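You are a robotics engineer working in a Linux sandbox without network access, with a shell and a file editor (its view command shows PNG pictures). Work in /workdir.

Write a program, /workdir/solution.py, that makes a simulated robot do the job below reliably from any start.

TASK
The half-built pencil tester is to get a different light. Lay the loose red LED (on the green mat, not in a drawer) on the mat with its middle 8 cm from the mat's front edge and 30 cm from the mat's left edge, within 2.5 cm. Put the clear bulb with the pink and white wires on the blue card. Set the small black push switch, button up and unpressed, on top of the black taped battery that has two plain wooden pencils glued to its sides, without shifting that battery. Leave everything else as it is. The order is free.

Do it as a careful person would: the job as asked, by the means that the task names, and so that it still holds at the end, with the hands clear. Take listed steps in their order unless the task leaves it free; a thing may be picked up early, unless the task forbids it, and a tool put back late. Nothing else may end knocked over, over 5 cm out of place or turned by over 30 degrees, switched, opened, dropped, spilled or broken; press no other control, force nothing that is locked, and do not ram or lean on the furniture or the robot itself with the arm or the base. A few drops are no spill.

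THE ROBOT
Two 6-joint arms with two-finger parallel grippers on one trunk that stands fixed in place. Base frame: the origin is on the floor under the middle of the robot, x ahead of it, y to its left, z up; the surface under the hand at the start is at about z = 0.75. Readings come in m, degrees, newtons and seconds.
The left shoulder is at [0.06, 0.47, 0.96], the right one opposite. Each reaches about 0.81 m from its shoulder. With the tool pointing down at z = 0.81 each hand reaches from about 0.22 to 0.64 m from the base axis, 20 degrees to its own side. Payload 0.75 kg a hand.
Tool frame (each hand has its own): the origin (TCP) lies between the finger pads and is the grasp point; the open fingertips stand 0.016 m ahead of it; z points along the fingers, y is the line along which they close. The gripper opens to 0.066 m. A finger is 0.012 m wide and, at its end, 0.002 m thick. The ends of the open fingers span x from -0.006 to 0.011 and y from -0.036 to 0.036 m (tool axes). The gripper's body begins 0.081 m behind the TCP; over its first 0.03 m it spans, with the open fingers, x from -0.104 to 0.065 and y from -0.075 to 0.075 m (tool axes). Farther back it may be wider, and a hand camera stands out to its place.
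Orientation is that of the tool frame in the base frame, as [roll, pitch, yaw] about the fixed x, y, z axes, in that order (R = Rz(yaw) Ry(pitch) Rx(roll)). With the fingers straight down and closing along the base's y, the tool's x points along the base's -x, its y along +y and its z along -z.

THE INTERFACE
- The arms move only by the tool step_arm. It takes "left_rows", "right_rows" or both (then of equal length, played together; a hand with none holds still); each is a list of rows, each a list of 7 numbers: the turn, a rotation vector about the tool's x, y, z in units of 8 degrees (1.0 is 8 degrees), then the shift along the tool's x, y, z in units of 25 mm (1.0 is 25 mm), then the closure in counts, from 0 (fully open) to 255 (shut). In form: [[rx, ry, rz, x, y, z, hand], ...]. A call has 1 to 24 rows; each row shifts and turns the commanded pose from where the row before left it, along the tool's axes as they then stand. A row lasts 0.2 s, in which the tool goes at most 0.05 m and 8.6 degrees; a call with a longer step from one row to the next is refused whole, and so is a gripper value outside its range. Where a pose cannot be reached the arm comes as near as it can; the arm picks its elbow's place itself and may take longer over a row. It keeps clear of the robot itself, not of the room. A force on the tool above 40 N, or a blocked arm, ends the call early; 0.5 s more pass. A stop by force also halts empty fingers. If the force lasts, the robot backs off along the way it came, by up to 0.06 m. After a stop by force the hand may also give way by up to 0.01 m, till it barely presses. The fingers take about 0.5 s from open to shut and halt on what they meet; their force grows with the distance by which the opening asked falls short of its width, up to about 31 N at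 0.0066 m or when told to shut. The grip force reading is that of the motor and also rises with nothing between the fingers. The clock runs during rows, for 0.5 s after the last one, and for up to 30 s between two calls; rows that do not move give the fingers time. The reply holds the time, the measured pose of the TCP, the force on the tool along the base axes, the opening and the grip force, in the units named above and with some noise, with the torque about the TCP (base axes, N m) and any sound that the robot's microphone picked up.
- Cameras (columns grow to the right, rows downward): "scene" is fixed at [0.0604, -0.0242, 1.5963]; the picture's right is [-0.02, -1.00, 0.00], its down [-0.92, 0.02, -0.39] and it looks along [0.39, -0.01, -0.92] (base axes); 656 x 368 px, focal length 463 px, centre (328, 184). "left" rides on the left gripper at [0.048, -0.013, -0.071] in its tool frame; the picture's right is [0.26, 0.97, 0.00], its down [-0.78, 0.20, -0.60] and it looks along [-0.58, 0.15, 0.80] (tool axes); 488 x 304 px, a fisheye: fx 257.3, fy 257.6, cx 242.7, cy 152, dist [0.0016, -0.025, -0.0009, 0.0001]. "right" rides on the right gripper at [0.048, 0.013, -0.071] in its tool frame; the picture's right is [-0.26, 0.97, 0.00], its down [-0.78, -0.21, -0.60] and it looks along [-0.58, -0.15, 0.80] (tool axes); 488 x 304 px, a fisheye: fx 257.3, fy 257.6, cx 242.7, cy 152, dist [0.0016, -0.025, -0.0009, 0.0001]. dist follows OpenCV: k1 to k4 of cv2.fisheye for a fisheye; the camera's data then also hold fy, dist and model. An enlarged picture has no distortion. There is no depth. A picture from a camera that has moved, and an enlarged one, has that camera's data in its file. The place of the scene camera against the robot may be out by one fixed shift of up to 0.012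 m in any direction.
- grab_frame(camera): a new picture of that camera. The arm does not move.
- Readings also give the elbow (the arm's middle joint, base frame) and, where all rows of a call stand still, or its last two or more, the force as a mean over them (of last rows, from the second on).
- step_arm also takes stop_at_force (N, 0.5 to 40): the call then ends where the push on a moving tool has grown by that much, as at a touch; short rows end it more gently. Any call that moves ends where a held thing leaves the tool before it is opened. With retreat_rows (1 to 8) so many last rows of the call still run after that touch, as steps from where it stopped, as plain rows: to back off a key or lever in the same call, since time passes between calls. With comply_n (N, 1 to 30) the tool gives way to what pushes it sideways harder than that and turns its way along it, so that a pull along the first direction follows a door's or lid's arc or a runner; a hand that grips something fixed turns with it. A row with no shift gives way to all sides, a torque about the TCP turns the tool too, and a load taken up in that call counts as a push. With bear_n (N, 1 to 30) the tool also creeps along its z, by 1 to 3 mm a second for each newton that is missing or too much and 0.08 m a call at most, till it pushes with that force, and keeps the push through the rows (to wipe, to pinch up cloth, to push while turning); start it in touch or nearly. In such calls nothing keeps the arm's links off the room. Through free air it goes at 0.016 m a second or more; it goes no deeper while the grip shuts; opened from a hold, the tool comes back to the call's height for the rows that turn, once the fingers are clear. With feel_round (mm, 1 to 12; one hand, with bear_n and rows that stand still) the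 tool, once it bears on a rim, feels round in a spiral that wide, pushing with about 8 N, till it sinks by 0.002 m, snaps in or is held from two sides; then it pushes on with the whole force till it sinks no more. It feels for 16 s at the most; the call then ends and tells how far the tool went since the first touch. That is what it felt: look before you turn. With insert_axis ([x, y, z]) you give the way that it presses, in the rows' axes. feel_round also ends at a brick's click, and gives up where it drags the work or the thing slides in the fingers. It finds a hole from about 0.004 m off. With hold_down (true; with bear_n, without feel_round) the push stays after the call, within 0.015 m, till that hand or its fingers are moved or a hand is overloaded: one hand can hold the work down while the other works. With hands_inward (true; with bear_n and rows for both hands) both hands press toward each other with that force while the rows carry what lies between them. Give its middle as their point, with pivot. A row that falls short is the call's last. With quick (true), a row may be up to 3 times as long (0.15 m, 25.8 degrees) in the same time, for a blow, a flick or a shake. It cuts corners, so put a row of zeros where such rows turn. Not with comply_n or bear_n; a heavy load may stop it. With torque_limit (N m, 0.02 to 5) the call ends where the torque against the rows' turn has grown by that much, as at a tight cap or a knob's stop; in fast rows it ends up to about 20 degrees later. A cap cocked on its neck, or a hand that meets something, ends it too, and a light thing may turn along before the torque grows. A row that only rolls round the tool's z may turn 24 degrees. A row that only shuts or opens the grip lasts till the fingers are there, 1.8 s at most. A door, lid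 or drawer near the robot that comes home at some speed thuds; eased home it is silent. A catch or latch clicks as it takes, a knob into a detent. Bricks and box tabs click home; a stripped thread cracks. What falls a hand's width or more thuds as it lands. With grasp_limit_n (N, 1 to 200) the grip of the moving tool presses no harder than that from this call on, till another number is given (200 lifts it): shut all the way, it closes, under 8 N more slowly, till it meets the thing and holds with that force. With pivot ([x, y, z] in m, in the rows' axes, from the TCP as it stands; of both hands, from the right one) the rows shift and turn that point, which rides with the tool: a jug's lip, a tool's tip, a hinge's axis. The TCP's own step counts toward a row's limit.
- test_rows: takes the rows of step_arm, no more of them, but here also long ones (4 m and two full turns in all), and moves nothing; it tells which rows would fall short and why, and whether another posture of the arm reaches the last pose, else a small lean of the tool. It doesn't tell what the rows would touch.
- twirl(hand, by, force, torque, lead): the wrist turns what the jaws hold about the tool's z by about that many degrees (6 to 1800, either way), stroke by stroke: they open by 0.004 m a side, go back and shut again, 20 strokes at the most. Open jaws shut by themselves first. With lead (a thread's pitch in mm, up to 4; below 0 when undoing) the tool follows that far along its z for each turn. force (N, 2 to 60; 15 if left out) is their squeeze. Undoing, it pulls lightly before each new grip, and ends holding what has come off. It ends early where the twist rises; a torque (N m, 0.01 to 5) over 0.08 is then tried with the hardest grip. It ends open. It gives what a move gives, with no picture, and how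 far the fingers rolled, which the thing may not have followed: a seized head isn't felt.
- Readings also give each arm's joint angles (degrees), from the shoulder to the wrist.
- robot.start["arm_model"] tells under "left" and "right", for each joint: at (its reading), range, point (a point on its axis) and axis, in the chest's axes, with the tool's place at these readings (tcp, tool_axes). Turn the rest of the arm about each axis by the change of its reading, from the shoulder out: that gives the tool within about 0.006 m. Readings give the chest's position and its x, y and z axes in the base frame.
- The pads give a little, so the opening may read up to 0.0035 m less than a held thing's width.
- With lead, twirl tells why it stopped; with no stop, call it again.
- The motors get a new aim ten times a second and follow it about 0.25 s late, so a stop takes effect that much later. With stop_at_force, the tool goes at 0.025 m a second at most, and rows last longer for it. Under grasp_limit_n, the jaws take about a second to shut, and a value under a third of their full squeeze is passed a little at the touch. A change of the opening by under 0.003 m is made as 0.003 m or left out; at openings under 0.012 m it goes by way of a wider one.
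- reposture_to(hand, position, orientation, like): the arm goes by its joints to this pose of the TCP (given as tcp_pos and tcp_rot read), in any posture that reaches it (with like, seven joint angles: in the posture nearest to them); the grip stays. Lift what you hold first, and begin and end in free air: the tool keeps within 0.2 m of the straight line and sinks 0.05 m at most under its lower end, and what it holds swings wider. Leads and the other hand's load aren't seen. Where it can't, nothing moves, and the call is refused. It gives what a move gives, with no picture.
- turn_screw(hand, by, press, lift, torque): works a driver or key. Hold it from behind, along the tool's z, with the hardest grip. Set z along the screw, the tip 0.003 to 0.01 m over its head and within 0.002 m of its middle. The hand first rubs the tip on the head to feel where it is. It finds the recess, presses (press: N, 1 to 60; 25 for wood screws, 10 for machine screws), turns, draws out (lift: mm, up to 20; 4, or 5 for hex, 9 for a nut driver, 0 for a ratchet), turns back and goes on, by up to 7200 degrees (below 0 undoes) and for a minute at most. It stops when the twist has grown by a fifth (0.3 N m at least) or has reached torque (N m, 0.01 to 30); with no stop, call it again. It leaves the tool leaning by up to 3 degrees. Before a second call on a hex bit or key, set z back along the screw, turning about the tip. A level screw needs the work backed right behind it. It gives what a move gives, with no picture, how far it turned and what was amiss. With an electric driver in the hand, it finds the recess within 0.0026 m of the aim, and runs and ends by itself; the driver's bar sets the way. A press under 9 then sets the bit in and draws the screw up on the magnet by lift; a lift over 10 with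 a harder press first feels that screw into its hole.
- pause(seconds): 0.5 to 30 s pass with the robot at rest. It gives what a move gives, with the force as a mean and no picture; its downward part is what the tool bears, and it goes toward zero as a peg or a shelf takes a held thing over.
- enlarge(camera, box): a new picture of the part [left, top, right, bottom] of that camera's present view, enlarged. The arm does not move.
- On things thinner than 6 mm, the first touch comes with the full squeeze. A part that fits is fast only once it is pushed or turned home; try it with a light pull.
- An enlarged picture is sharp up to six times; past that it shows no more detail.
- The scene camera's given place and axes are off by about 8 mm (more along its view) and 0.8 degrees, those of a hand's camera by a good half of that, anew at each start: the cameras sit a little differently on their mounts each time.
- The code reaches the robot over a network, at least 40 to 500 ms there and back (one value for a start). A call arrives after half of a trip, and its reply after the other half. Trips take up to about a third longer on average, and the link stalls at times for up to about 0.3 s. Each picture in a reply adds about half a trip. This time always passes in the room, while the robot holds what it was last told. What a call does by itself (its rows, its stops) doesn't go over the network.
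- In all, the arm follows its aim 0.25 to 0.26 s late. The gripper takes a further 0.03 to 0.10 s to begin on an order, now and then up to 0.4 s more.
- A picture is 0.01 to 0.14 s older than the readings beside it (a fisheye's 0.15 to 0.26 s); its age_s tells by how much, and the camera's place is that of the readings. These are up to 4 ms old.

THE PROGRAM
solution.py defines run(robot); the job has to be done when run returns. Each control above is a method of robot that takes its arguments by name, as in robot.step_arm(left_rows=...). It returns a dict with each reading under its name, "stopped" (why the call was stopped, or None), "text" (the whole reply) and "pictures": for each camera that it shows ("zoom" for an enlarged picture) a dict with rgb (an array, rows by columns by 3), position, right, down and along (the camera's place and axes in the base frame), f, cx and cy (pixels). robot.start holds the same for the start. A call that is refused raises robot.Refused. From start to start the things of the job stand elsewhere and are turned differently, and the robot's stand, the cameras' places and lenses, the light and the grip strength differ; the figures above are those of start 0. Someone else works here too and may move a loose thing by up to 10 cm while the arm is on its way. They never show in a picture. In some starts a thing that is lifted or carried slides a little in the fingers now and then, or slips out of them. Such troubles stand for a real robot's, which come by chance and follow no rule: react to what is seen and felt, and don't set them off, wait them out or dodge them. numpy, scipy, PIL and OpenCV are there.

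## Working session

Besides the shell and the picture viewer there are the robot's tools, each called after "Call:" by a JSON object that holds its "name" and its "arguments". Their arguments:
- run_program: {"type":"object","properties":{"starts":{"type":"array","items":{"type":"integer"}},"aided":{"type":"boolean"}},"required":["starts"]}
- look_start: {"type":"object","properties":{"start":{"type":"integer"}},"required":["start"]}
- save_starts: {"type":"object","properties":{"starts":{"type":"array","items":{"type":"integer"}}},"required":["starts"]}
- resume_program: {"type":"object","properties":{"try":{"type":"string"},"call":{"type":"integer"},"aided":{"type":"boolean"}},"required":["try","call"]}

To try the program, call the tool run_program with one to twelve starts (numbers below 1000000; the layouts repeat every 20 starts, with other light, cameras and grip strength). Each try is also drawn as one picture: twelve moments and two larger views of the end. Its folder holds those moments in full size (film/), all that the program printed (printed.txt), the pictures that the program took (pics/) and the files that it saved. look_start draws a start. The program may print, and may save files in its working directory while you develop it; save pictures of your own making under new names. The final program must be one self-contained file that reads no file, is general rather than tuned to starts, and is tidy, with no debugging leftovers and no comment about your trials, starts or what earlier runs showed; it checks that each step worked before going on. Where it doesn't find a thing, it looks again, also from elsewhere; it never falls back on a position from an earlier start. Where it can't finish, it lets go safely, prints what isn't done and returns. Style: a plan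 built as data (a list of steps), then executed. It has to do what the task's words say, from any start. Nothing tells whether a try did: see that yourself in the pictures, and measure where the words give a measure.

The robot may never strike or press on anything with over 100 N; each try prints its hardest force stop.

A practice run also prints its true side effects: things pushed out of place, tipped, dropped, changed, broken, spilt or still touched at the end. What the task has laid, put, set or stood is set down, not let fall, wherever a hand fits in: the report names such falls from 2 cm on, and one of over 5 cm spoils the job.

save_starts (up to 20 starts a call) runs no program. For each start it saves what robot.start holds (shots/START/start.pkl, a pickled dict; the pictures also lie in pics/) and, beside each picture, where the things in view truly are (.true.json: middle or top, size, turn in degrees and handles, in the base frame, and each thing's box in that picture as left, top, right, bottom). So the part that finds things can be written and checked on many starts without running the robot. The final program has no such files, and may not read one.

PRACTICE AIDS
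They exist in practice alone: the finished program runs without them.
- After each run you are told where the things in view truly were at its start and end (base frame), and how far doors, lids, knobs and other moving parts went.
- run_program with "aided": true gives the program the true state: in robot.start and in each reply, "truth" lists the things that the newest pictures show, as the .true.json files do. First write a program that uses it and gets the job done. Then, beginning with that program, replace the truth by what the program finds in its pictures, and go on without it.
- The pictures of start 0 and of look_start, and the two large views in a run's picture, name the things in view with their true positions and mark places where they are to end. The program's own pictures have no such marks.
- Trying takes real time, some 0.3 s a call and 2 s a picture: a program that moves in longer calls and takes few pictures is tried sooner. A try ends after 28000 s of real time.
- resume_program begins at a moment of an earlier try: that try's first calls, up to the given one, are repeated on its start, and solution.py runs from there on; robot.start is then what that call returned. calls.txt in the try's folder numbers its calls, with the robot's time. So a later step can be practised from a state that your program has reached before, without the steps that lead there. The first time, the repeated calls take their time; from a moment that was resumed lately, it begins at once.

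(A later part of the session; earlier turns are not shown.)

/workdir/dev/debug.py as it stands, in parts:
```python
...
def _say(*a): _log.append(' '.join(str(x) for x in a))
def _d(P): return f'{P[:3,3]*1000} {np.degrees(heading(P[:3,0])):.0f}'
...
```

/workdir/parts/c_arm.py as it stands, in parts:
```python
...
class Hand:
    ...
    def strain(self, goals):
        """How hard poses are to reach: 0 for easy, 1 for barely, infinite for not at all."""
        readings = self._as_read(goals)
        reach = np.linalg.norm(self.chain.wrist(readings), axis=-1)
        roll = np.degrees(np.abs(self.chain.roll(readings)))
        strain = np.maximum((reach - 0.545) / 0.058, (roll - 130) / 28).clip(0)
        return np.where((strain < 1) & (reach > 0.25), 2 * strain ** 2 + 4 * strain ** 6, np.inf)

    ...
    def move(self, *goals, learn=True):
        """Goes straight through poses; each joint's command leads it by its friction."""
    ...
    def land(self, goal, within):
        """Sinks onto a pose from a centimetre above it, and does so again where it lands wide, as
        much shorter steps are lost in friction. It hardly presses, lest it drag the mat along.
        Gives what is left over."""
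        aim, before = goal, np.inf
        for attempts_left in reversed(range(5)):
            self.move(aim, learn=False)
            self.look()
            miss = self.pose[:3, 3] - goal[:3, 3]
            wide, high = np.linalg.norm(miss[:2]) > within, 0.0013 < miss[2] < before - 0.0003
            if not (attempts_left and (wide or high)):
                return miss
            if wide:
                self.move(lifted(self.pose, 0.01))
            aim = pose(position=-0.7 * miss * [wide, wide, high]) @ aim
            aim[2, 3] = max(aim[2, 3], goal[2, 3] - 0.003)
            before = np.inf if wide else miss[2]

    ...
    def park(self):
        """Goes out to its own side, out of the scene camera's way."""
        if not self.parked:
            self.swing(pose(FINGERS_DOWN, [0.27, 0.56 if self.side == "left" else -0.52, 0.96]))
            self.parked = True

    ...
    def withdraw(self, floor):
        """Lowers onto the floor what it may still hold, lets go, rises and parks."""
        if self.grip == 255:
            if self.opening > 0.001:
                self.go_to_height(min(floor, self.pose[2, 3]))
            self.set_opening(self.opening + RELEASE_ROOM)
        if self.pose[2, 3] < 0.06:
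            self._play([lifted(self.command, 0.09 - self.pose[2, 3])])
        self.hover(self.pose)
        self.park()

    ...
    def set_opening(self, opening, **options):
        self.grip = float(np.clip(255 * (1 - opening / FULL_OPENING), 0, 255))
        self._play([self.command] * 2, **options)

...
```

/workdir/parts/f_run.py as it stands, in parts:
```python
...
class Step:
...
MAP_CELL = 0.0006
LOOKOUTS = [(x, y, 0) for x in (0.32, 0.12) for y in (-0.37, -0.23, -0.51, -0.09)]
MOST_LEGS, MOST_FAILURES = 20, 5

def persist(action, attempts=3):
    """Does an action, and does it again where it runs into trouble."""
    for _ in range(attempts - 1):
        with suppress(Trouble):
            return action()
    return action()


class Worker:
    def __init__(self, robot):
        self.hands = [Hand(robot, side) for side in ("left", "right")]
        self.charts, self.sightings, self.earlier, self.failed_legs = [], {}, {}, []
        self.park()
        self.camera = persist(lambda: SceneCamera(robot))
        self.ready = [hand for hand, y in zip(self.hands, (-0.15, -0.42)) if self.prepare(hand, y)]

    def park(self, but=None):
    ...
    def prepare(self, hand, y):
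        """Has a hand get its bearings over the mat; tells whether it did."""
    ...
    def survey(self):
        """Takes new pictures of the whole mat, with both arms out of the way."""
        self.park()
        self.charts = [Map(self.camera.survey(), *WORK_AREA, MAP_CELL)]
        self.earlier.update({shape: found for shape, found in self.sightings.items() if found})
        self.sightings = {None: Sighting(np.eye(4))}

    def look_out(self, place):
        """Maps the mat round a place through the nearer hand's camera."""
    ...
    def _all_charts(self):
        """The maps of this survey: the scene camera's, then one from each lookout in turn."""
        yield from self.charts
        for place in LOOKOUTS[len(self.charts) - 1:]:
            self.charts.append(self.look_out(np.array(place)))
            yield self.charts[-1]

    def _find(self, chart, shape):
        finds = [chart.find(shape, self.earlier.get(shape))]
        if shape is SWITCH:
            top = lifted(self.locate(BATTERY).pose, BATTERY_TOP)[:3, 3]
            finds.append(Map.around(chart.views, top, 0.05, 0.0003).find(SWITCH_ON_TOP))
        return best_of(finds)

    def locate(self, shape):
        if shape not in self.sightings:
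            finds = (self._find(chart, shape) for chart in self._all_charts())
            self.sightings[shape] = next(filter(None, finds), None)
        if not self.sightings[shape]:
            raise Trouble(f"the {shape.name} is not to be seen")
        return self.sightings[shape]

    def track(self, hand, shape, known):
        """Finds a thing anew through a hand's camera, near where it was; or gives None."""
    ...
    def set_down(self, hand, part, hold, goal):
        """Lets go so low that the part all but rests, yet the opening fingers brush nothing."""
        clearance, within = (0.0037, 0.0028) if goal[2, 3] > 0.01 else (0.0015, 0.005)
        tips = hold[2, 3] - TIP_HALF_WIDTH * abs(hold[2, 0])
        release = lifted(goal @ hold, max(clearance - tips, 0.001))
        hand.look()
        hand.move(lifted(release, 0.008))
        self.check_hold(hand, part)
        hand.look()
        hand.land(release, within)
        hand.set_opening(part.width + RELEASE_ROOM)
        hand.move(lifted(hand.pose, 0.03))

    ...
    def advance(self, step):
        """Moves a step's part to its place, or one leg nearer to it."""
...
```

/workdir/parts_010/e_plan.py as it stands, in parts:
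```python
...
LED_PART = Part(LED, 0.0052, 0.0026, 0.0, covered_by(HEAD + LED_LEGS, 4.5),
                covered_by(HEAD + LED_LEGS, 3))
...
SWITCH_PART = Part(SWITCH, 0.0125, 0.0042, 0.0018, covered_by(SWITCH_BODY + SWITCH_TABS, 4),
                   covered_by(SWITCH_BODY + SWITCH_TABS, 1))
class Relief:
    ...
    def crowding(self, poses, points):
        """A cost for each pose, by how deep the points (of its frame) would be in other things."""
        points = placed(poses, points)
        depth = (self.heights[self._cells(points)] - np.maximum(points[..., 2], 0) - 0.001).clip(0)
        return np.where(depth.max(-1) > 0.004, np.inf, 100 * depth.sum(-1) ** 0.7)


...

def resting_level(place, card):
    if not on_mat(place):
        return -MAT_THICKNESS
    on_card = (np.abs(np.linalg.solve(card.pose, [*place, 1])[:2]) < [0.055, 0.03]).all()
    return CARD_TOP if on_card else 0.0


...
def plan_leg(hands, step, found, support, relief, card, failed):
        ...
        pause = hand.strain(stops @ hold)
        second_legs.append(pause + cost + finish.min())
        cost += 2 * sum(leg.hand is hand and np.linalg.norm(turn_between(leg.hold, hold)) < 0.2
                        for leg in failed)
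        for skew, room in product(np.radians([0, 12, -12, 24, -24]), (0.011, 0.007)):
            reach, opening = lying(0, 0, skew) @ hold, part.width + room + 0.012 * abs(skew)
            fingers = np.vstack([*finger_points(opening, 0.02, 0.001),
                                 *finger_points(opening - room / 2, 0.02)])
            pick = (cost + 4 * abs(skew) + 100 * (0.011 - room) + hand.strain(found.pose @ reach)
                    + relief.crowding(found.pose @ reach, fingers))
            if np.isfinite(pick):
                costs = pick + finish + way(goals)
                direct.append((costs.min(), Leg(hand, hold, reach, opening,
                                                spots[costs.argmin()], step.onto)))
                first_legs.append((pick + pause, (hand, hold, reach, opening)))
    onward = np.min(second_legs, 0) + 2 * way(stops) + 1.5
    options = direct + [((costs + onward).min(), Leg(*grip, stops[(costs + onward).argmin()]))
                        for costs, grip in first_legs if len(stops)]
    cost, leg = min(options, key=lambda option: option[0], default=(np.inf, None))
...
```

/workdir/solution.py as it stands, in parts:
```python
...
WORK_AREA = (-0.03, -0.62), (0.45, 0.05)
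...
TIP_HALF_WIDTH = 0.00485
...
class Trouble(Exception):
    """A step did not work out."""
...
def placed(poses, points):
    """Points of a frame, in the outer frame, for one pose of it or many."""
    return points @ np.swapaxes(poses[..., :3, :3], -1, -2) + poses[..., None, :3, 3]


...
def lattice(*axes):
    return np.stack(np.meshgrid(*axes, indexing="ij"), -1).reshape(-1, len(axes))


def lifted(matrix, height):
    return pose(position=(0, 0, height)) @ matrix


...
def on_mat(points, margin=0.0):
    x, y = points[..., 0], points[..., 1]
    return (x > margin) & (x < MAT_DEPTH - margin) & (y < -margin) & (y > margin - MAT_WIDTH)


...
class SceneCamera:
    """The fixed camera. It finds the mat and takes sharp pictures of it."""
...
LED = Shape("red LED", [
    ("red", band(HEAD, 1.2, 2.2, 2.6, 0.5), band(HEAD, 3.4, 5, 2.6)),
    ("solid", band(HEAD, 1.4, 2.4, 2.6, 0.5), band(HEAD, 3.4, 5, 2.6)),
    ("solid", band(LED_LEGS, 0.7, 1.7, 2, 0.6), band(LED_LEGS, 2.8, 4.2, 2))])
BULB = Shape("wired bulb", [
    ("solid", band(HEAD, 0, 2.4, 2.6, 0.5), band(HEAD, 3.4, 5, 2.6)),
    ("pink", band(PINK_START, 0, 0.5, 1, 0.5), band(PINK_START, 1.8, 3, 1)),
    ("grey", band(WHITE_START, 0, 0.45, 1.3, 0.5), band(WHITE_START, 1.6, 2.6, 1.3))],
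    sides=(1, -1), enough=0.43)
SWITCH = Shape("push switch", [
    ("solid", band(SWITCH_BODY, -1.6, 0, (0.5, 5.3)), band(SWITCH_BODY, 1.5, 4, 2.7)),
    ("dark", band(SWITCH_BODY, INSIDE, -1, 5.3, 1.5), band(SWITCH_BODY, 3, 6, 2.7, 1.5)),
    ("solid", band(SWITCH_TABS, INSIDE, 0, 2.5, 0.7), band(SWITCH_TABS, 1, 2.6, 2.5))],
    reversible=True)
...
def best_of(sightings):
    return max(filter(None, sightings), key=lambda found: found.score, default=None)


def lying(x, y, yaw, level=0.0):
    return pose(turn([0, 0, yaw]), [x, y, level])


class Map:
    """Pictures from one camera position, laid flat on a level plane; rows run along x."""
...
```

```bash
cd /workdir; python3 - <<'E'
def sub(f,a,b):
    s=open(f).read(); assert s.count(a)==1,(f,a,s.count(a)); open(f,'w').write(s.replace(a,b))
sub('parts/f_run.py','''        self.charts, self.sightings, self.earlier, self.failed_legs = [], {}, {}, []
        self.park()
        self.camera = persist(lambda: SceneCamera(robot))
        self.ready = [hand for hand, y in zip(self.hands, (-0.15, -0.42)) if self.prepare(hand, y)]
''','''        self.charts, self.lookouts = [], iter(())
        self.sightings, self.earlier, self.failed_legs = {}, {}, []
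        self.park()
        self.camera = persist(lambda: SceneCamera(robot))
        self.ready = [hand for hand, y in zip(self.hands, (-0.15, -0.42)) if self.prepare(hand, y)]
        self.park()
        if not self.ready:
            raise Trouble("neither hand gets its bearings over the mat")
''')
sub('parts/f_run.py','''        self.charts = [Map(self.camera.survey(), *WORK_AREA, MAP_CELL)]
''','''        self.charts = [Map(self.camera.survey(), *WORK_AREA, MAP_CELL)]
        self.lookouts = iter(LOOKOUTS)
''')
sub('parts/f_run.py','''        for place in LOOKOUTS[len(self.charts) - 1:]:
            self.charts.append(self.look_out(np.array(place)))
            yield self.charts[-1]
''','''        for place in self.lookouts:
            with suppress(Trouble):
                self.charts.append(self.look_out(np.array(place)))
                yield self.charts[-1]
''')
sub('parts/c_arm.py','''        if self.grip == 255:
            if self.opening > 0.001:
''','''        if self.grip == 255:
            self.set_opening(0)
            if self.opening > 0.001:
''')
E
cat > dev/blind.py <<'E'

# test: the scene camera is blind to each part until that part has been moved once
_moved=set()
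_f0=Worker._find
def _f1(s,chart,shape):
    if chart.eye[2]>0.4 and shape in (LED,BULB,SWITCH) and shape not in _moved: return None
    r=_f0(s,chart,shape)
    if chart.eye[2]<0.4: _say('  lookfind',shape.name,'none' if r is None else f'{_d(r.pose)} sc {r.score:.2f} {r.side}')
    return r
Worker._find=_f1
_t0=Worker.transfer
def _t1(s,part,*a):
    _moved.add(part.shape);return _t0(s,part,*a)
Worker.transfer=_t1
_lo=Worker.look_out;_nlo=[0]
def _lo1(s,place):
    _say('lookout',place)
    try: m=_lo(s,place)
    except Trouble as e: _say('!! lookout',e);raise
    if _nlo[0]<10: _Im.fromarray(m.rgb[::-1,::-1]).save(f'lookout{_nlo[0]}.jpg',quality=90)
    _nlo[0]+=1
    return m
Worker.look_out=_lo1
E
cat parts/*.py dev/debug.py dev/blind.py > solution.py; python3 -c "import solution"
```

```text
(no output)
```

Call:
{"name": "run_program", "arguments": {"starts": [16]}}

```text
start 16: the program ran to its end; ended at 251 s after 258 calls; force stops 0; side effects: none; picture: runs/013_start16/film.png
truly, at the start (base frame, m): push switch middle [0.517, -0.123, 0.756], turned -39.0 degrees; taped battery middle [0.477, 0.023, 0.762], turned -81.0 degrees; release card middle [0.37, -0.19, 0.753], turned -90.0 degrees; led middle [0.387, 0.199, 0.756], turned -90.0 degrees; craft mat top [0.424, -0.045, 0.753], turned -90.0 degrees; glued pencil middle [0.46, 0.038, 0.762], turned 9.0 degrees; wire middle [0.469, 0.025, 0.772]; glued pencil middle [0.464, 0.003, 0.762], turned 9.0 degrees; pencil middle [0.423, -0.29, 0.756], turned -2.0 degrees; pencil middle [0.428, -0.32, 0.756], turned 2.0 degrees; battery clip middle [0.503, 0.027, 0.762], turned -81.0 degrees; wire middle [0.517, 0.109, 0.756]; brass wool tin middle [0.47, -0.376, 0.766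], turned -90.0 degrees; craft mat middle [0.499, -0.045, 0.751], turned -90.0 degrees; finished pencil tester middle [0.491, 0.331, 0.762], turned -15.0 degrees; battery meter middle [0.62, 0.335, 0.762], turned -98.0 degrees
truly, at the end (base frame, m): push switch middle [0.485, 0.019, 0.774], turned 19.0 degrees; taped battery middle [0.476, 0.022, 0.762], turned -81.0 degrees; wired led middle [0.367, -0.174, 0.757], turned 50.0 degrees; release card middle [0.369, -0.191, 0.753], turned -90.0 degrees; led middle [0.357, -0.045, 0.756], turned -76.0 degrees; craft mat top [0.424, -0.045, 0.753], turned -90.0 degrees; soldering iron middle [0.464, -0.556, 0.784], turned -90.0 degrees; soldering iron stand middle [0.465, -0.54, 0.773], turned -90.0 degrees; brass wool tin middle [0.47, -0.376, 0.766], turned -90.0 degrees; pencil middle [0.428, -0.32, 0.756], turned 2.0 degrees; pencil middle [0.423, -0.29, 0.756], turned -2.0 degrees; wire middle [0.358, -0.215, 0.754]; wire middle [0.365, -0.207, 0.755]; glue gun trigger middle [0.654, -0.492, 0.765], slid to -0.0 (shut 0.0, open 0.01); solder reel middle [0.621, -0.658, 0.762], turned -70.0 degrees; hot glue gun middle [0.652, -0.475, 0.765], turned -128.0 degrees
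truly, parts that move: push switch button slides from 0 (shut) to 2 (open) mm: -0 at the start, -0 to -0 on the way, -0 at the end; tester button slides from 0 (shut) to 2 (open) mm: -0 at the start, -0 to -0 on the way, -0 at the end; glue gun trigger slides from 0 (shut) to 10 (open) mm: -0 at the start, -0 to -0 on the way, -0 at the end
Trying to lay the red LED on its place on the mat: the red LED is no longer where it was.
Trying to set the push switch on the battery: the push switch is no longer where it was.
Trying to lay the red LED on its place on the mat: the left camera does not make out the mat's grid.
```

```bash
cd /workdir; cut -c1-150 runs/013_start16/log.txt; ls runs/013_start16
```

```text
open 0.044 -> 0.0442
mount [ 47.3 -15.2 -90.8]
  look [ -5.  -18.9  -0.1] [-1.3 -1.7 -2.3]
open 0.044 -> 0.0442
mount [ 44.3   9.8 -85.7]
  look [  1.4 -16.7  -2.2] [-2.9 -0.2 -2.7]
survey 0
lookout [ 0.3 -0.4  0. ]
open 0.066 -> 0.0659
  look [-1.5 -0.2 -0.2] [-0.1  0.2 -0.6]
  lookfind wired bulb [ 286.  -401.4    0. ] 82 sc 0.70 1
  find blue card [  96.4 -445.3    0. ] 90 sc 0.97 1
  lookfind red LED none
lookout [ 0.3 -0.2  0. ]
open 0.066 -> 0.0659
  look [0.9 2.4 0.2] [ 0.  -0.1  0. ]
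  lookfind red LED [ 245.3 -121.2    0. ] 69 sc 0.51 1
  find battery [ 203.2 -232.4    0. ] 9 sc 0.95 1
  lookfind push switch [ 244.1 -379.3    0. ] 142 sc 0.78 1
PLAN wired bulb right lean -16 skew 0 open 16 spot [24.   0.   0.8] -40 blue card
open 0.0162 -> 0.0157
  look [-3.2  1.9 -2.3] [-0.   1.9  0.5]
54s move r 1 to [ 286.1 -400.6   37.3] -98 miss [ 0.2 -0.6 -1.3] 0.2deg op 15.7
  track 0 wired bulb [ 284.6 -399.4    0. ] 83 sc 0.81 d [-1.4  1.9  0. ] 1
56s move r 1 to [ 284.7 -398.7   23.3] -97 miss [-0.8 -1.3 -1.5] 0.5deg op 15.7
  track 1 wired bulb [ 284.8 -399.4    0. ] 83 sc 0.81 d [0.2 0.  0. ] -0
58s move r 1 to [ 284.9 -398.7   11.3] -97 miss [ 0.4 -0.1  1.2] 0.2deg op 15.7
  track 2 wired bulb [ 284.9 -399.6    0. ] 83 sc 0.80 d [ 0.2 -0.2  0. ] 0
60s move r 1 to [ 285.  -398.9    1.3] -97 miss [ 0.4 -0.6  1. ] 0.2deg op 15.7
LAND [ 0.3 -0.2  0.9]
open 0 -> 0.0045
64s move r 1 to [ 287.5 -397.7   13.9] -97 miss [ 0.3 -0.6 -0.8] 0.4deg op 4.5
68s move r 9 to [ 227.8 -403.2   21.9] -108 miss [-0.7 -0.4  0.5] 0.3deg op 4.5
71s move r 9 to [ 159.5 -410.9   16.9] -120 miss [-0.  -1.2 -0.8] 0.5deg op 4.5
74s move r 8 to [  97.8 -419.6   16.9] -130 miss [-0.3  0.6 -0.2] 0.2deg op 4.5
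  look [ 0.9 -1.2  0.3] [ 0.2 -0.3  0. ]
  track 3 blue card [  96.4 -444.8    0. ] 90 sc 0.94 d [0.  0.5 0. ] 0
76s move r 1 to [  97.8 -419.6   11.7] -130 miss [0.9 2.4 0.8] 0.4deg op 4.5
78s move r 1 to [  97.8 -419.6    3.7] -130 miss [-1.5 -0.5 -0.9] 0.2deg op 4.5
LAND [-1.7 -0.6 -1. ]
open 0.012199999999999999 -> 0.0125
81s move r 1 to [  96.2 -420.5   31.7] -130 miss [ 1.5  0.1 -0.1] 0.5deg op 12.5
  track 4 wired bulb [  95.2 -423.2    0.8] 50 sc 0.82 d [-1.3 -1.9  0. ] -0
survey 1
  find wired bulb [  95.  -423.4    0. ] 50 sc 0.63 1
  find blue card [  96. -446.    0.] 90 sc 0.96 1
lookout [ 0.3 -0.4  0. ]
open 0.066 -> 0.0656
  look [ 1.3 -0.9  2.3] [-1.3 -1.6 -1.6]
  lookfind red LED none
lookout [ 0.3 -0.2  0. ]
open 0.066 -> 0.0659
  lookfind red LED [ 245.9 -120.2    0. ] 69 sc 0.51 1
  find battery [ 203.2 -232.4    0. ] 9 sc 0.95 1
  lookfind push switch [ 243.8 -378.1    0. ] 142 sc 0.78 1
PLAN red LED left lean -16 skew 0 open 16 spot [  83.5 -286.8    0. ] 75 None
open 0.0162 -> 0.0166
114s move l 1 to [ 245.7 -120.9   37.3] 69 miss [0.5 0.  0.3] 0.2deg op 16.6
  track 5 red LED none
!! advance Trouble('the red LED is no longer where it was')
survey 2
  find wired bulb [  95.  -423.4    0. ] 50 sc 0.64 1
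  find blue card [  96. -446.    0.] 90 sc 0.96 1
  find red LED [113.3 -69.    0. ] -91 sc 0.80 1
lookout [ 0.3 -0.4  0. ]
open 0.066 -> 0.0656
  find battery [ 203.2 -232.4    0. ] 9 sc 0.95 1
  lookfind push switch [ 244.1 -379.4    0. ] 142 sc 0.78 1
PLAN push switch right lean -23 skew 0 open 24 spot [ 9.5 -3.8 18. ] -170 battery
open 0.0235 -> 0.0237
  look [1.3 2.9 1.2] [ 1.5 -1.4  0.1]
136s move r 1 to [ 246.  -380.9   39.7] 142 miss [-0.   1.5  1. ] 0.6deg op 23.7
  track 6 push switch none
!! advance Trouble('the push switch is no longer where it was')
survey 3
  find wired bulb [  95.  -423.6    0. ] 50 sc 0.63 1
  find blue card [  96. -446.    0.] 90 sc 0.96 1
  find red LED [113.3 -69.    0. ] -91 sc 0.80 1
  find push switch [ 183.1 -362.7    0. ] 142 sc 0.82 1
  find battery [ 203.2 -232.4    0. ] 9 sc 0.95 1
  find push switch none
PLAN red LED left lean -8 skew 0 open 16 spot [  73.2 -288.1    0. ] 120 None
open 0.0162 -> 0.0166
!! look the left camera does not make out the mat's grid
!! advance Trouble("the left camera does not make out the mat's grid")
survey 4
  find wired bulb [  95.  -423.4    0. ] 50 sc 0.64 1
  find blue card [  96. -446.    0.] 90 sc 0.96 1
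  find red LED [113.3 -69.    0. ] -91 sc 0.80 1
  find push switch [ 183.1 -362.7    0. ] 142 sc 0.82 1
  find battery [ 203.2 -232.4    0. ] 9 sc 0.95 1
  find push switch none
PLAN push switch right lean -30 skew 0 open 24 spot [ 9.5 -3.8 18. ] -170 battery
open 0.0235 -> 0.0237
  look [ 1.2 -0.6  1.6] [ 0.3 -0.7 -0. ]
165s move r 1 to [ 185.6 -364.7   40.2] 142 miss [-0.6 -0.  -0.4] 0.2deg op 23.7
  track 7 push switch [ 183.4 -362.7    0. ] 142 sc 0.74 d [0.3 0.  0. ] 1
167s move r 1 to [ 185.9 -364.6   26.2] 142 miss [-0.8 -1.5 -2.2] 0.3deg op 23.7
  track 8 push switch [ 183.2 -362.7    0. ] 142 sc 0.70 d [-0.2  0.   0. ] 0
169s move r 1 to [ 185.7 -364.6   14.2] 142 miss [0.7 2.  1.3] 0.7deg op 23.7
  track 9 push switch [ 183.2 -362.8    0. ] 141 sc 0.67 d [ 0.  -0.1  0. ] -2
171s move r 1 to [ 185.7 -364.8    4.2] 141 miss [-0.3 -0.4  0.7] 0.2deg op 23.7
LAND [-0.2 -0.5  0.8]
open 0 -> 0.0118
175s move r 1 to [ 185.3 -364.3   16.1] 141 miss [-0.5  1.4  0.8] 0.6deg op 11.8
179s move r 9 to [ 218.1 -325.3   19.1] 160 miss [-0.8  0.3 -1.5] 0.2deg op 11.8
  look [-0.7  0.5 -1.4] [ 0.4  0.8 -0.2]
182s move r 8 to [ 228.5 -280.9   24.1] 179 miss [-0.9 -0.4  1.1] 0.2deg op 11.8
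  look [-1.6  0.1 -2.1] [0.2 0.9 0. ]
185s move r 8 to [ 215.6 -233.8   34.1] -161 miss [-0.3 -0.7  0.2] 0.3deg op 11.8
  look [-1.1 -0.1 -1.5] [-0.1  0.8  0.1]
  track 10 battery [ 202.7 -233.     0. ] 10 sc 0.73 d [-0.5 -0.7  0. ] 1
187s move r 1 to [ 215.6 -233.8   32.1] -161 miss [0.1 0.4 1.3] 0.2deg op 11.8
189s move r 1 to [ 215.6 -233.8   24.1] -161 miss [-1.5 -2.7 -2.1] 0.4deg op 11.8
191s move r 1 to [ 214.  -236.6   32.2] -161 miss [1.3 1.2 2.3] 0.5deg op 11.8
193s move r 1 to [ 216.6 -231.9   24.1] -161 miss [ 0.8  0.3 -0.1] 0.4deg op 11.8
194s move r 1 to [ 217.4 -231.5   33.8] -161 miss [0.7 0.6 2. ] 0.3deg op 11.8
196s move r 1 to [ 215.3 -233.5   24.1] -161 miss [-1.5 -0.8 -2.5] 0.1deg op 11.8
LAND [-1.3 -0.7 -2.1]
open 0.0195 -> 0.0198
199s move r 1 to [ 213.3 -236.1   50.7] -161 miss [ 0.3 -0.   1.3] 0.4deg op 19.8
  track 11 push switch [ 210.9 -236.3   18. ] -161 sc 0.67 d [-2.3 -1.6  0. ] 0
survey 5
  find wired bulb [  95.  -423.4    0. ] 50 sc 0.64 1
  find blue card [  96. -446.    0.] 90 sc 0.96 1
  find red LED [113.3 -69.    0. ] -91 sc 0.80 1
  find push switch none
  find battery [ 202.2 -233.4    0. ] 9 sc 0.95 1
  find push switch [ 211.  -236.3   18. ] 19 sc 0.77 1
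PLAN red LED left lean -16 skew 0 open 16 spot [  83.5 -313.2    0. ] -75 None
open 0.0162 -> 0.0166
216s move l 1 to [113.3 -69.7  37.3] 89 miss [ 0.1  0.2 -0. ] 0.4deg op 16.6
  look [-0.6 -1.3 -0.5] [ 0.2 -0.1 -0.2]
  track 12 red LED [113.5 -69.1   0. ] -90 sc 0.80 d [ 0.2 -0.2  0. ] 1
218s move l 1 to [113.5 -69.9  23.3] 90 miss [-0.3  0.2 -0.5] 0.2deg op 16.6
  track 13 red LED [113.6 -69.3   0. ] -89 sc 0.77 d [ 0.2 -0.2  0. ] 1
220s move l 1 to [113.6 -70.1  11.3] 91 miss [ 0.8  0.  -0.7] 0.3deg op 16.6
  track 14 red LED [113.5 -69.5   0. ] -90 sc 0.77 d [-0.2 -0.2  0. ] -1
222s move l 1 to [113.5 -70.2   1.3] 90 miss [ 0.1 -0.   0.7] 0.0deg op 16.6
LAND [ 0.2 -0.   0.6]
open 0 -> 0.0045
226s move l 1 to [114.5 -70.1  13.7] 90 miss [-1.1  0.8 -1.7] 0.4deg op 4.5
230s move l 10 to [  83.2 -145.8   16.7] 95 miss [ 0.2  1.4 -0.1] 0.2deg op 4.5
  look [ 0.1 -2.   0.3] [-0.3  0.2 -0. ]
233s move l 10 to [  72.6 -233.2   16.7] 100 miss [-1.   0.6 -0. ] 0.4deg op 4.5
236s move l 9 to [  83.7 -313.9   16.7] 105 miss [0.2 1.6 0.9] 0.1deg op 4.5
238s move l 1 to [  83.7 -313.9   10.8] 105 miss [ 1.9 -2.3  0.6] 0.4deg op 4.5
240s move l 1 to [  83.7 -313.9    2.8] 105 miss [-0.2 -0.8  1.4] 0.4deg op 4.5
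242s move l 1 to [  83.7 -313.9    1.9] 105 miss [ 0.9 -0.8  1.3] 0.2deg op 4.5
LAND [ 0.8 -0.9  0.5]
open 0.012199999999999999 -> 0.0125
245s move l 1 to [  85.1 -314.9   33.3] 105 miss [0.3 0.3 0.9] 0.2deg op 12.5
  track 15 red LED [  86.4 -312.6    0. ] -73 sc 0.72 d [2.9 0.6 0. ] 2
survey 6
  find wired bulb [  95.  -423.4    0. ] 50 sc 0.64 1
  find blue card [  96. -446.    0.] 90 sc 0.96 1
  find red LED [  86.3 -313.     0. ] -73 sc 0.86 1
  find push switch none
  find battery [ 202.2 -233.4    0. ] 9 sc 0.95 1
  find push switch [ 211.  -236.3   18. ] 19 sc 0.77 1
end 249.7
calls.txt
film
film.png
log.txt
lookout0.jpg
lookout1.jpg
lookout2.jpg
lookout3.jpg
lookout4.jpg
pics
printed.txt
recs.pkl
solution.py
survey0.jpg
survey1.jpg
survey2.jpg
survey3.jpg
survey4.jpg
survey5.jpg
survey6.jpg
tracks.jpg
```

```bash
cd /workdir; awk '$2>143 && $2<160' runs/013_start16/calls.txt; ls runs/013_start16/pics | grep png | tr '\n' ' '
```

```text
147 147.6 s step_arm
148 150.5 s reposture_to
149 150.5 s grab_frame
150 152.3 s reposture_to
151 155.1 s reposture_to
152 155.2 s enlarge
153 155.3 s enlarge
154 155.5 s enlarge
155 155.6 s enlarge
156 155.7 s enlarge
157 155.9 s enlarge
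158 156.0 s enlarge
159 156.2 s enlarge
160 156.3 s enlarge
161 156.4 s enlarge
000_left.png 000_right.png 000_scene.png 003_scene.png 004_zoom.png 005_zoom.png 006_zoom.png 007_zoom.png 008_zoom.png 009_zoom.png 010_zoom.png 011_zoom.png 012_zoom.png 013_zoom.png 017_left.png 018_zoom.png 019_left.png 024_right.png 025_zoom.png 026_right.png 028_zoom.png 029_zoom.png 030_zoom.png 031_zoom.png 032_zoom.png 033_zoom.png 035_zoom.png 036_zoom.png 037_zoom.png 038_zoom.png 042_right.png 043_zoom.png 044_zoom.png 049_left.png 050_zoom.png 051_zoom.png 056_right.png 059_right.png 060_zoom.png 062_right.png 063_zoom.png 065_right.png 066_zoom.png 069_right.png 072_right.png 075_right.png 077_right.png 080_right.png 081_right.png 083_right.png 085_right.png 089_right.png 090_zoom.png 095_zoom.png 096_zoom.png 097_zoom.png 098_zoom.png 099_zoom.png 100_zoom.png 101_zoom.png 102_zoom.png 103_zoom.png 104_zoom.png 108_right.png 109_zoom.png 110_zoom.png 115_left.png 116_zoom.png 117_zoom.png 121_left.png 123_left.png 124_zoom.png 129_zoom.png 130_zoom.png 131_zoom.png 132_zoom.png 133_zoom.png 134_zoom.png 135_zoom.png 136_zoom.png 137_zoom.png 138_zoom.png 142_right.png 143_zoom.png 144_zoom.png 148_right.png 150_right.png 151_zoom.png 156_zoom.png 157_zoom.png 158_zoom.png 159_zoom.png 160_zoom.png 161_zoom.png 162_zoom.png 163_zoom.png 164_zoom.png 165_zoom.png 169_left.png 172_zoom.png 173_zoom.png 174_zoom.png 176_zoom.png 177_zoom.png 178_zoom.png 179_zoom.png 180_zoom.png 181_zoom.png 182_zoom.png 185_right.png 188_right.png 189_zoom.png 191_right.png 192_zoom.png 194_right.png 195_zoom.png 197_right.png 201_right.png 203_right.png 205_right.png 208_right.png 209_right.png 211_right.png 213_right.png 216_right.png 220_right.png 223_right.png 224_zoom.png 228_zoom.png 229_zoom.png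 230_zoom.png 231_zoom.png 232_zoom.png 233_zoom.png 234_zoom.png 235_zoom.png 236_zoom.png 237_zoom.png 241_left.png 243_left.png 244_zoom.png 246_left.png 247_zoom.png 249_left.png 250_zoom.png 252_left.png 256_left.png 258_left.png 260_left.png 263_left.png 265_left.png 267_left.png 269_left.png 272_left.png 273_zoom.png 278_zoom.png 279_zoom.png 280_zoom.png 281_zoom.png 282_zoom.png 283_zoom.png 284_zoom.png 285_zoom.png 286_zoom.png 287_zoom.png 
```

```bash
cd /workdir; python3 - <<'E'
from PIL import Image
import numpy as np
r='runs/013_start16/'
a=[Image.open(r+'pics/'+n).convert('RGB') for n in('169_left.png','241_left.png')]
b=[Image.open(r+n).convert('RGB') for n in('lookout0.jpg','lookout1.jpg')]
im=Image.new('RGB',(1400,304+500))
for i,x in enumerate(a): im.paste(x,(i*500,0))
for i,x in enumerate(b): im.paste(x.resize((700,500)),(i*700,304))
im.save('v/a.png')
E
```

```text
(no output)
```

View /workdir/v/a.png

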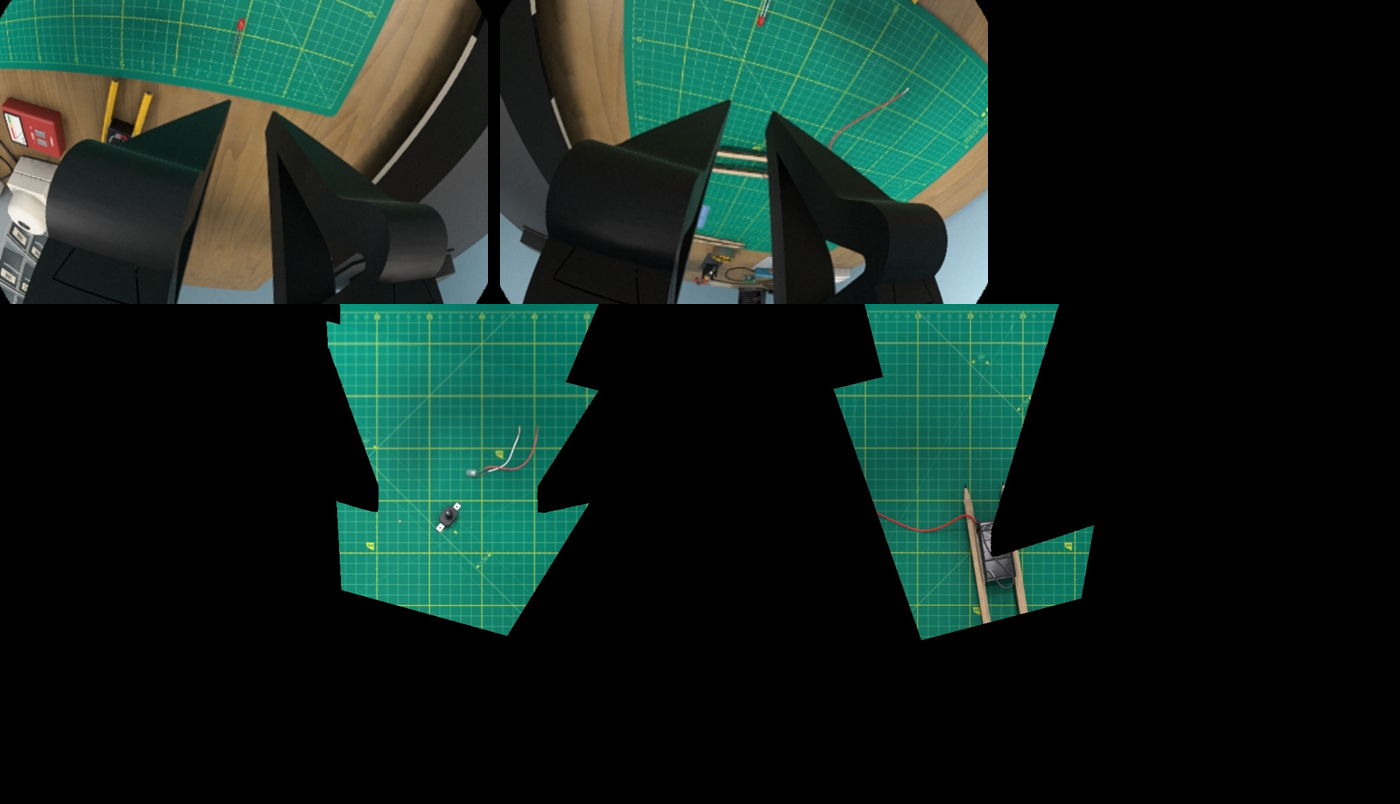

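```bash
cd /workdir; python3 - <<'E'
def sub(f,a,b):
    s=open(f).read(); assert s.count(a)==1,(f,a,s.count(a)); open(f,'w').write(s.replace(a,b))
sub('parts/f_run.py','''LOOKOUTS = [(x, y, 0) for x in (0.32, 0.12) for y in (-0.37, -0.23, -0.51, -0.09)]
''','''LOOKOUTS = [(x, y, 0) for x in (0.3, 0.12) for y in (-0.35, -0.25, -0.45, -0.15, -0.55, -0.05)]
SURE_SCORE = 0.55                       # a sighting that needs no second look from elsewhere
''')
sub('parts/f_run.py','''        if shape not in self.sightings:
            finds = (self._find(chart, shape) for chart in self._all_charts())
            self.sightings[shape] = next(filter(None, finds), None)
''','''        if shape not in self.sightings:
            best = None
            for chart in self._all_charts():
                best = best_of([best, self._find(chart, shape)])
                if best and best.score > SURE_SCORE:
                    break
            self.sightings[shape] = best
''')
sub('parts/f_run.py','''        clearance, within = (0.0037, 0.0028) if goal[2, 3] > 0.01 else (0.0015, 0.005)
        tips = hold[2, 3] - TIP_HALF_WIDTH * abs(hold[2, 0])
        release = lifted(goal @ hold, max(clearance - tips, 0.001))
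''','''        gap, clearance = (0.0023, 0.004) if goal[2, 3] > 0.01 else (0.001, 0.0015)
        tips = hold[2, 3] - TIP_HALF_WIDTH * abs(hold[2, 0])
        release = lifted(goal @ hold, max(gap, clearance - tips))
''')
sub('parts/f_run.py','hand.land(release, within)','hand.land(release, 0.004)')
sub('parts/c_arm.py','miss * [wide, wide, high]) @ aim','miss * [wide, wide, high or miss[2] < 0]) @ aim')
sub('parts/e_plan.py','''def resting_level(''','''def blindness(fingertips):
    """A cost for a pose from which the hand's camera would look out over the mat's edge."""
    ahead = placed(fingertips, lattice([-0.04, -0.08, -0.12], [0], [0]))
    return 3 * np.mean(~on_mat(ahead))


def resting_level(''')
sub('parts/e_plan.py','''            pick = (cost + 4 * abs(skew) + 100 * (0.011 - room) + hand.strain(found.pose @ reach)
                    + relief.crowding(found.pose @ reach, fingers))
''','''            there = found.pose @ reach
            pick = (cost + 4 * abs(skew) + 100 * (0.011 - room) + hand.strain(there)
                    + relief.crowding(there, fingers) + blindness(there))
''')
E
cat > dev/offmat.py <<'E'

# test: first put the LED off the mat's left edge; later lose the switch in mid-carry once
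def _off_spots(found):
    return [(lying(0.13, 0.022, yaw, -0.003), 0.0) for yaw in np.radians([60,75,90,105,120])]
_wt=work_through
def work_through(worker,plan):
    global on_mat
    worker.survey()
    st=Step('off',LED_PART,None,_off_spots,lambda f:False)
    try: worker.advance(st)
    except Trouble as e: print('off:',e)
    _say('=== real job')
    return _wt(worker,plan)
_c0=Worker.carry;_lost=[]
def _c1(s,hand,part,*a):
    if part is SWITCH_PART and not _lost:
        _lost.append(1)
        hand.move(lifted(hand.pose,0.014))
        hand.set_opening(0.02);hand.set_opening(0)
    return _c0(s,hand,part,*a)
Worker.carry=_c1
E
cat parts/*.py dev/debug.py dev/offmat.py > solution.py; python3 -c "import solution"
```

```text
(no output)
```

Call:
{"name": "run_program", "arguments": {"starts": [18]}}

```text
start 18: the program ran to its end; ended at 1974 s after 1305 calls; force stops 0; side effects: led was dropped, not set down; picture: runs/014_start18/film.png
truly, at the start (base frame, m): push switch middle [0.534, -0.107, 0.756], turned -109.0 degrees; taped battery middle [0.477, 0.023, 0.762], turned -81.0 degrees; release card middle [0.37, -0.19, 0.753], turned -90.0 degrees; led middle [0.341, 0.061, 0.756], turned -90.0 degrees; craft mat top [0.424, -0.045, 0.753], turned -90.0 degrees; pencil middle [0.423, -0.29, 0.756], turned -2.0 degrees; pencil middle [0.428, -0.32, 0.756], turned 2.0 degrees; wire middle [0.488, -0.174, 0.754]; brass wool tin middle [0.47, -0.376, 0.766], turned -90.0 degrees; craft mat middle [0.499, -0.045, 0.751], turned -90.0 degrees; glued pencil middle [0.464, 0.003, 0.762], turned 9.0 degrees; glued pencil middle [0.46, 0.038, 0.762], turned 9.0 degrees; wire middle [0.469, 0.025, 0.772]; battery clip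 middle [0.503, 0.027, 0.762], turned -81.0 degrees; wire middle [0.517, 0.109, 0.756]; soldering iron stand middle [0.465, -0.54, 0.773], turned -90.0 degrees
truly, at the end (base frame, m): push switch middle [0.488, 0.023, 0.774], turned 7.0 degrees; taped battery middle [0.477, 0.023, 0.762], turned -81.0 degrees; wired led middle [0.374, -0.18, 0.762], turned 45.0 degrees; release card middle [0.362, -0.19, 0.755], turned -94.0 degrees; led middle [0.403, 0.263, 0.754], turned 73.0 degrees; craft mat top [0.424, -0.045, 0.753], turned -90.0 degrees; soldering iron middle [0.464, -0.556, 0.784], turned -90.0 degrees; beech block middle [0.453, 0.561, 0.754], turned -103.0 degrees; soldering iron stand middle [0.465, -0.54, 0.773], turned -90.0 degrees; acrylic bar middle [0.487, 0.544, 0.752], turned -88.0 degrees; brass wool tin middle [0.47, -0.376, 0.766], turned -90.0 degrees; glass test dish middle [0.495, 0.67, 0.765], turned -90.0 degrees; steel bar middle [0.521, 0.568, 0.752], turned -96.0 degrees; pencil middle [0.428, -0.32, 0.756], turned 2.0 degrees; pencil middle [0.423, -0.29, 0.756], turned -2.0 degrees; copper strip middle [0.555, 0.55, 0.751], turned -81.0 degrees
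truly, parts that move: push switch button slides from 0 (shut) to 2 (open) mm: -0 at the start, -0 to -0 on the way, -0 at the end; tester button slides from 0 (shut) to 2 (open) mm: -0 at the start, -0 to -0 on the way, -0 at the end; shavings drawer slides from 0 (shut) to 48 (open) mm: -0 at the start, -0 to -0 on the way, -0 at the end; glue gun trigger slides from 0 (shut) to 10 (open) mm: -0 at the start, -0 to -0 on the way, -0 at the end
off: the left camera does not make out the mat's grid
Trying to lay the red LED on its place on the mat: the red LED is no longer where it was.
Trying to set the push switch on the battery: the push switch is no longer where it was.
Trying to lay the red LED on its place on the mat: the red LED is no longer where it was.
Trying to set the push switch on the battery: the push switch is not between the fingers.
Trying to lay the red LED on its place on the mat: the red LED is not between the fingers.
Trying to set the push switch on the battery: the battery is no longer where it was.
Trying to lay the red LED on its place on the mat: the red LED is not between the fingers.
Trying to set the push switch on the battery: the fingers do not get down beside the push switch.
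Trying to lay the red LED on its place on the mat: the red LED is no longer where it was.
Not done: lay the red LED on its place on the mat.
```

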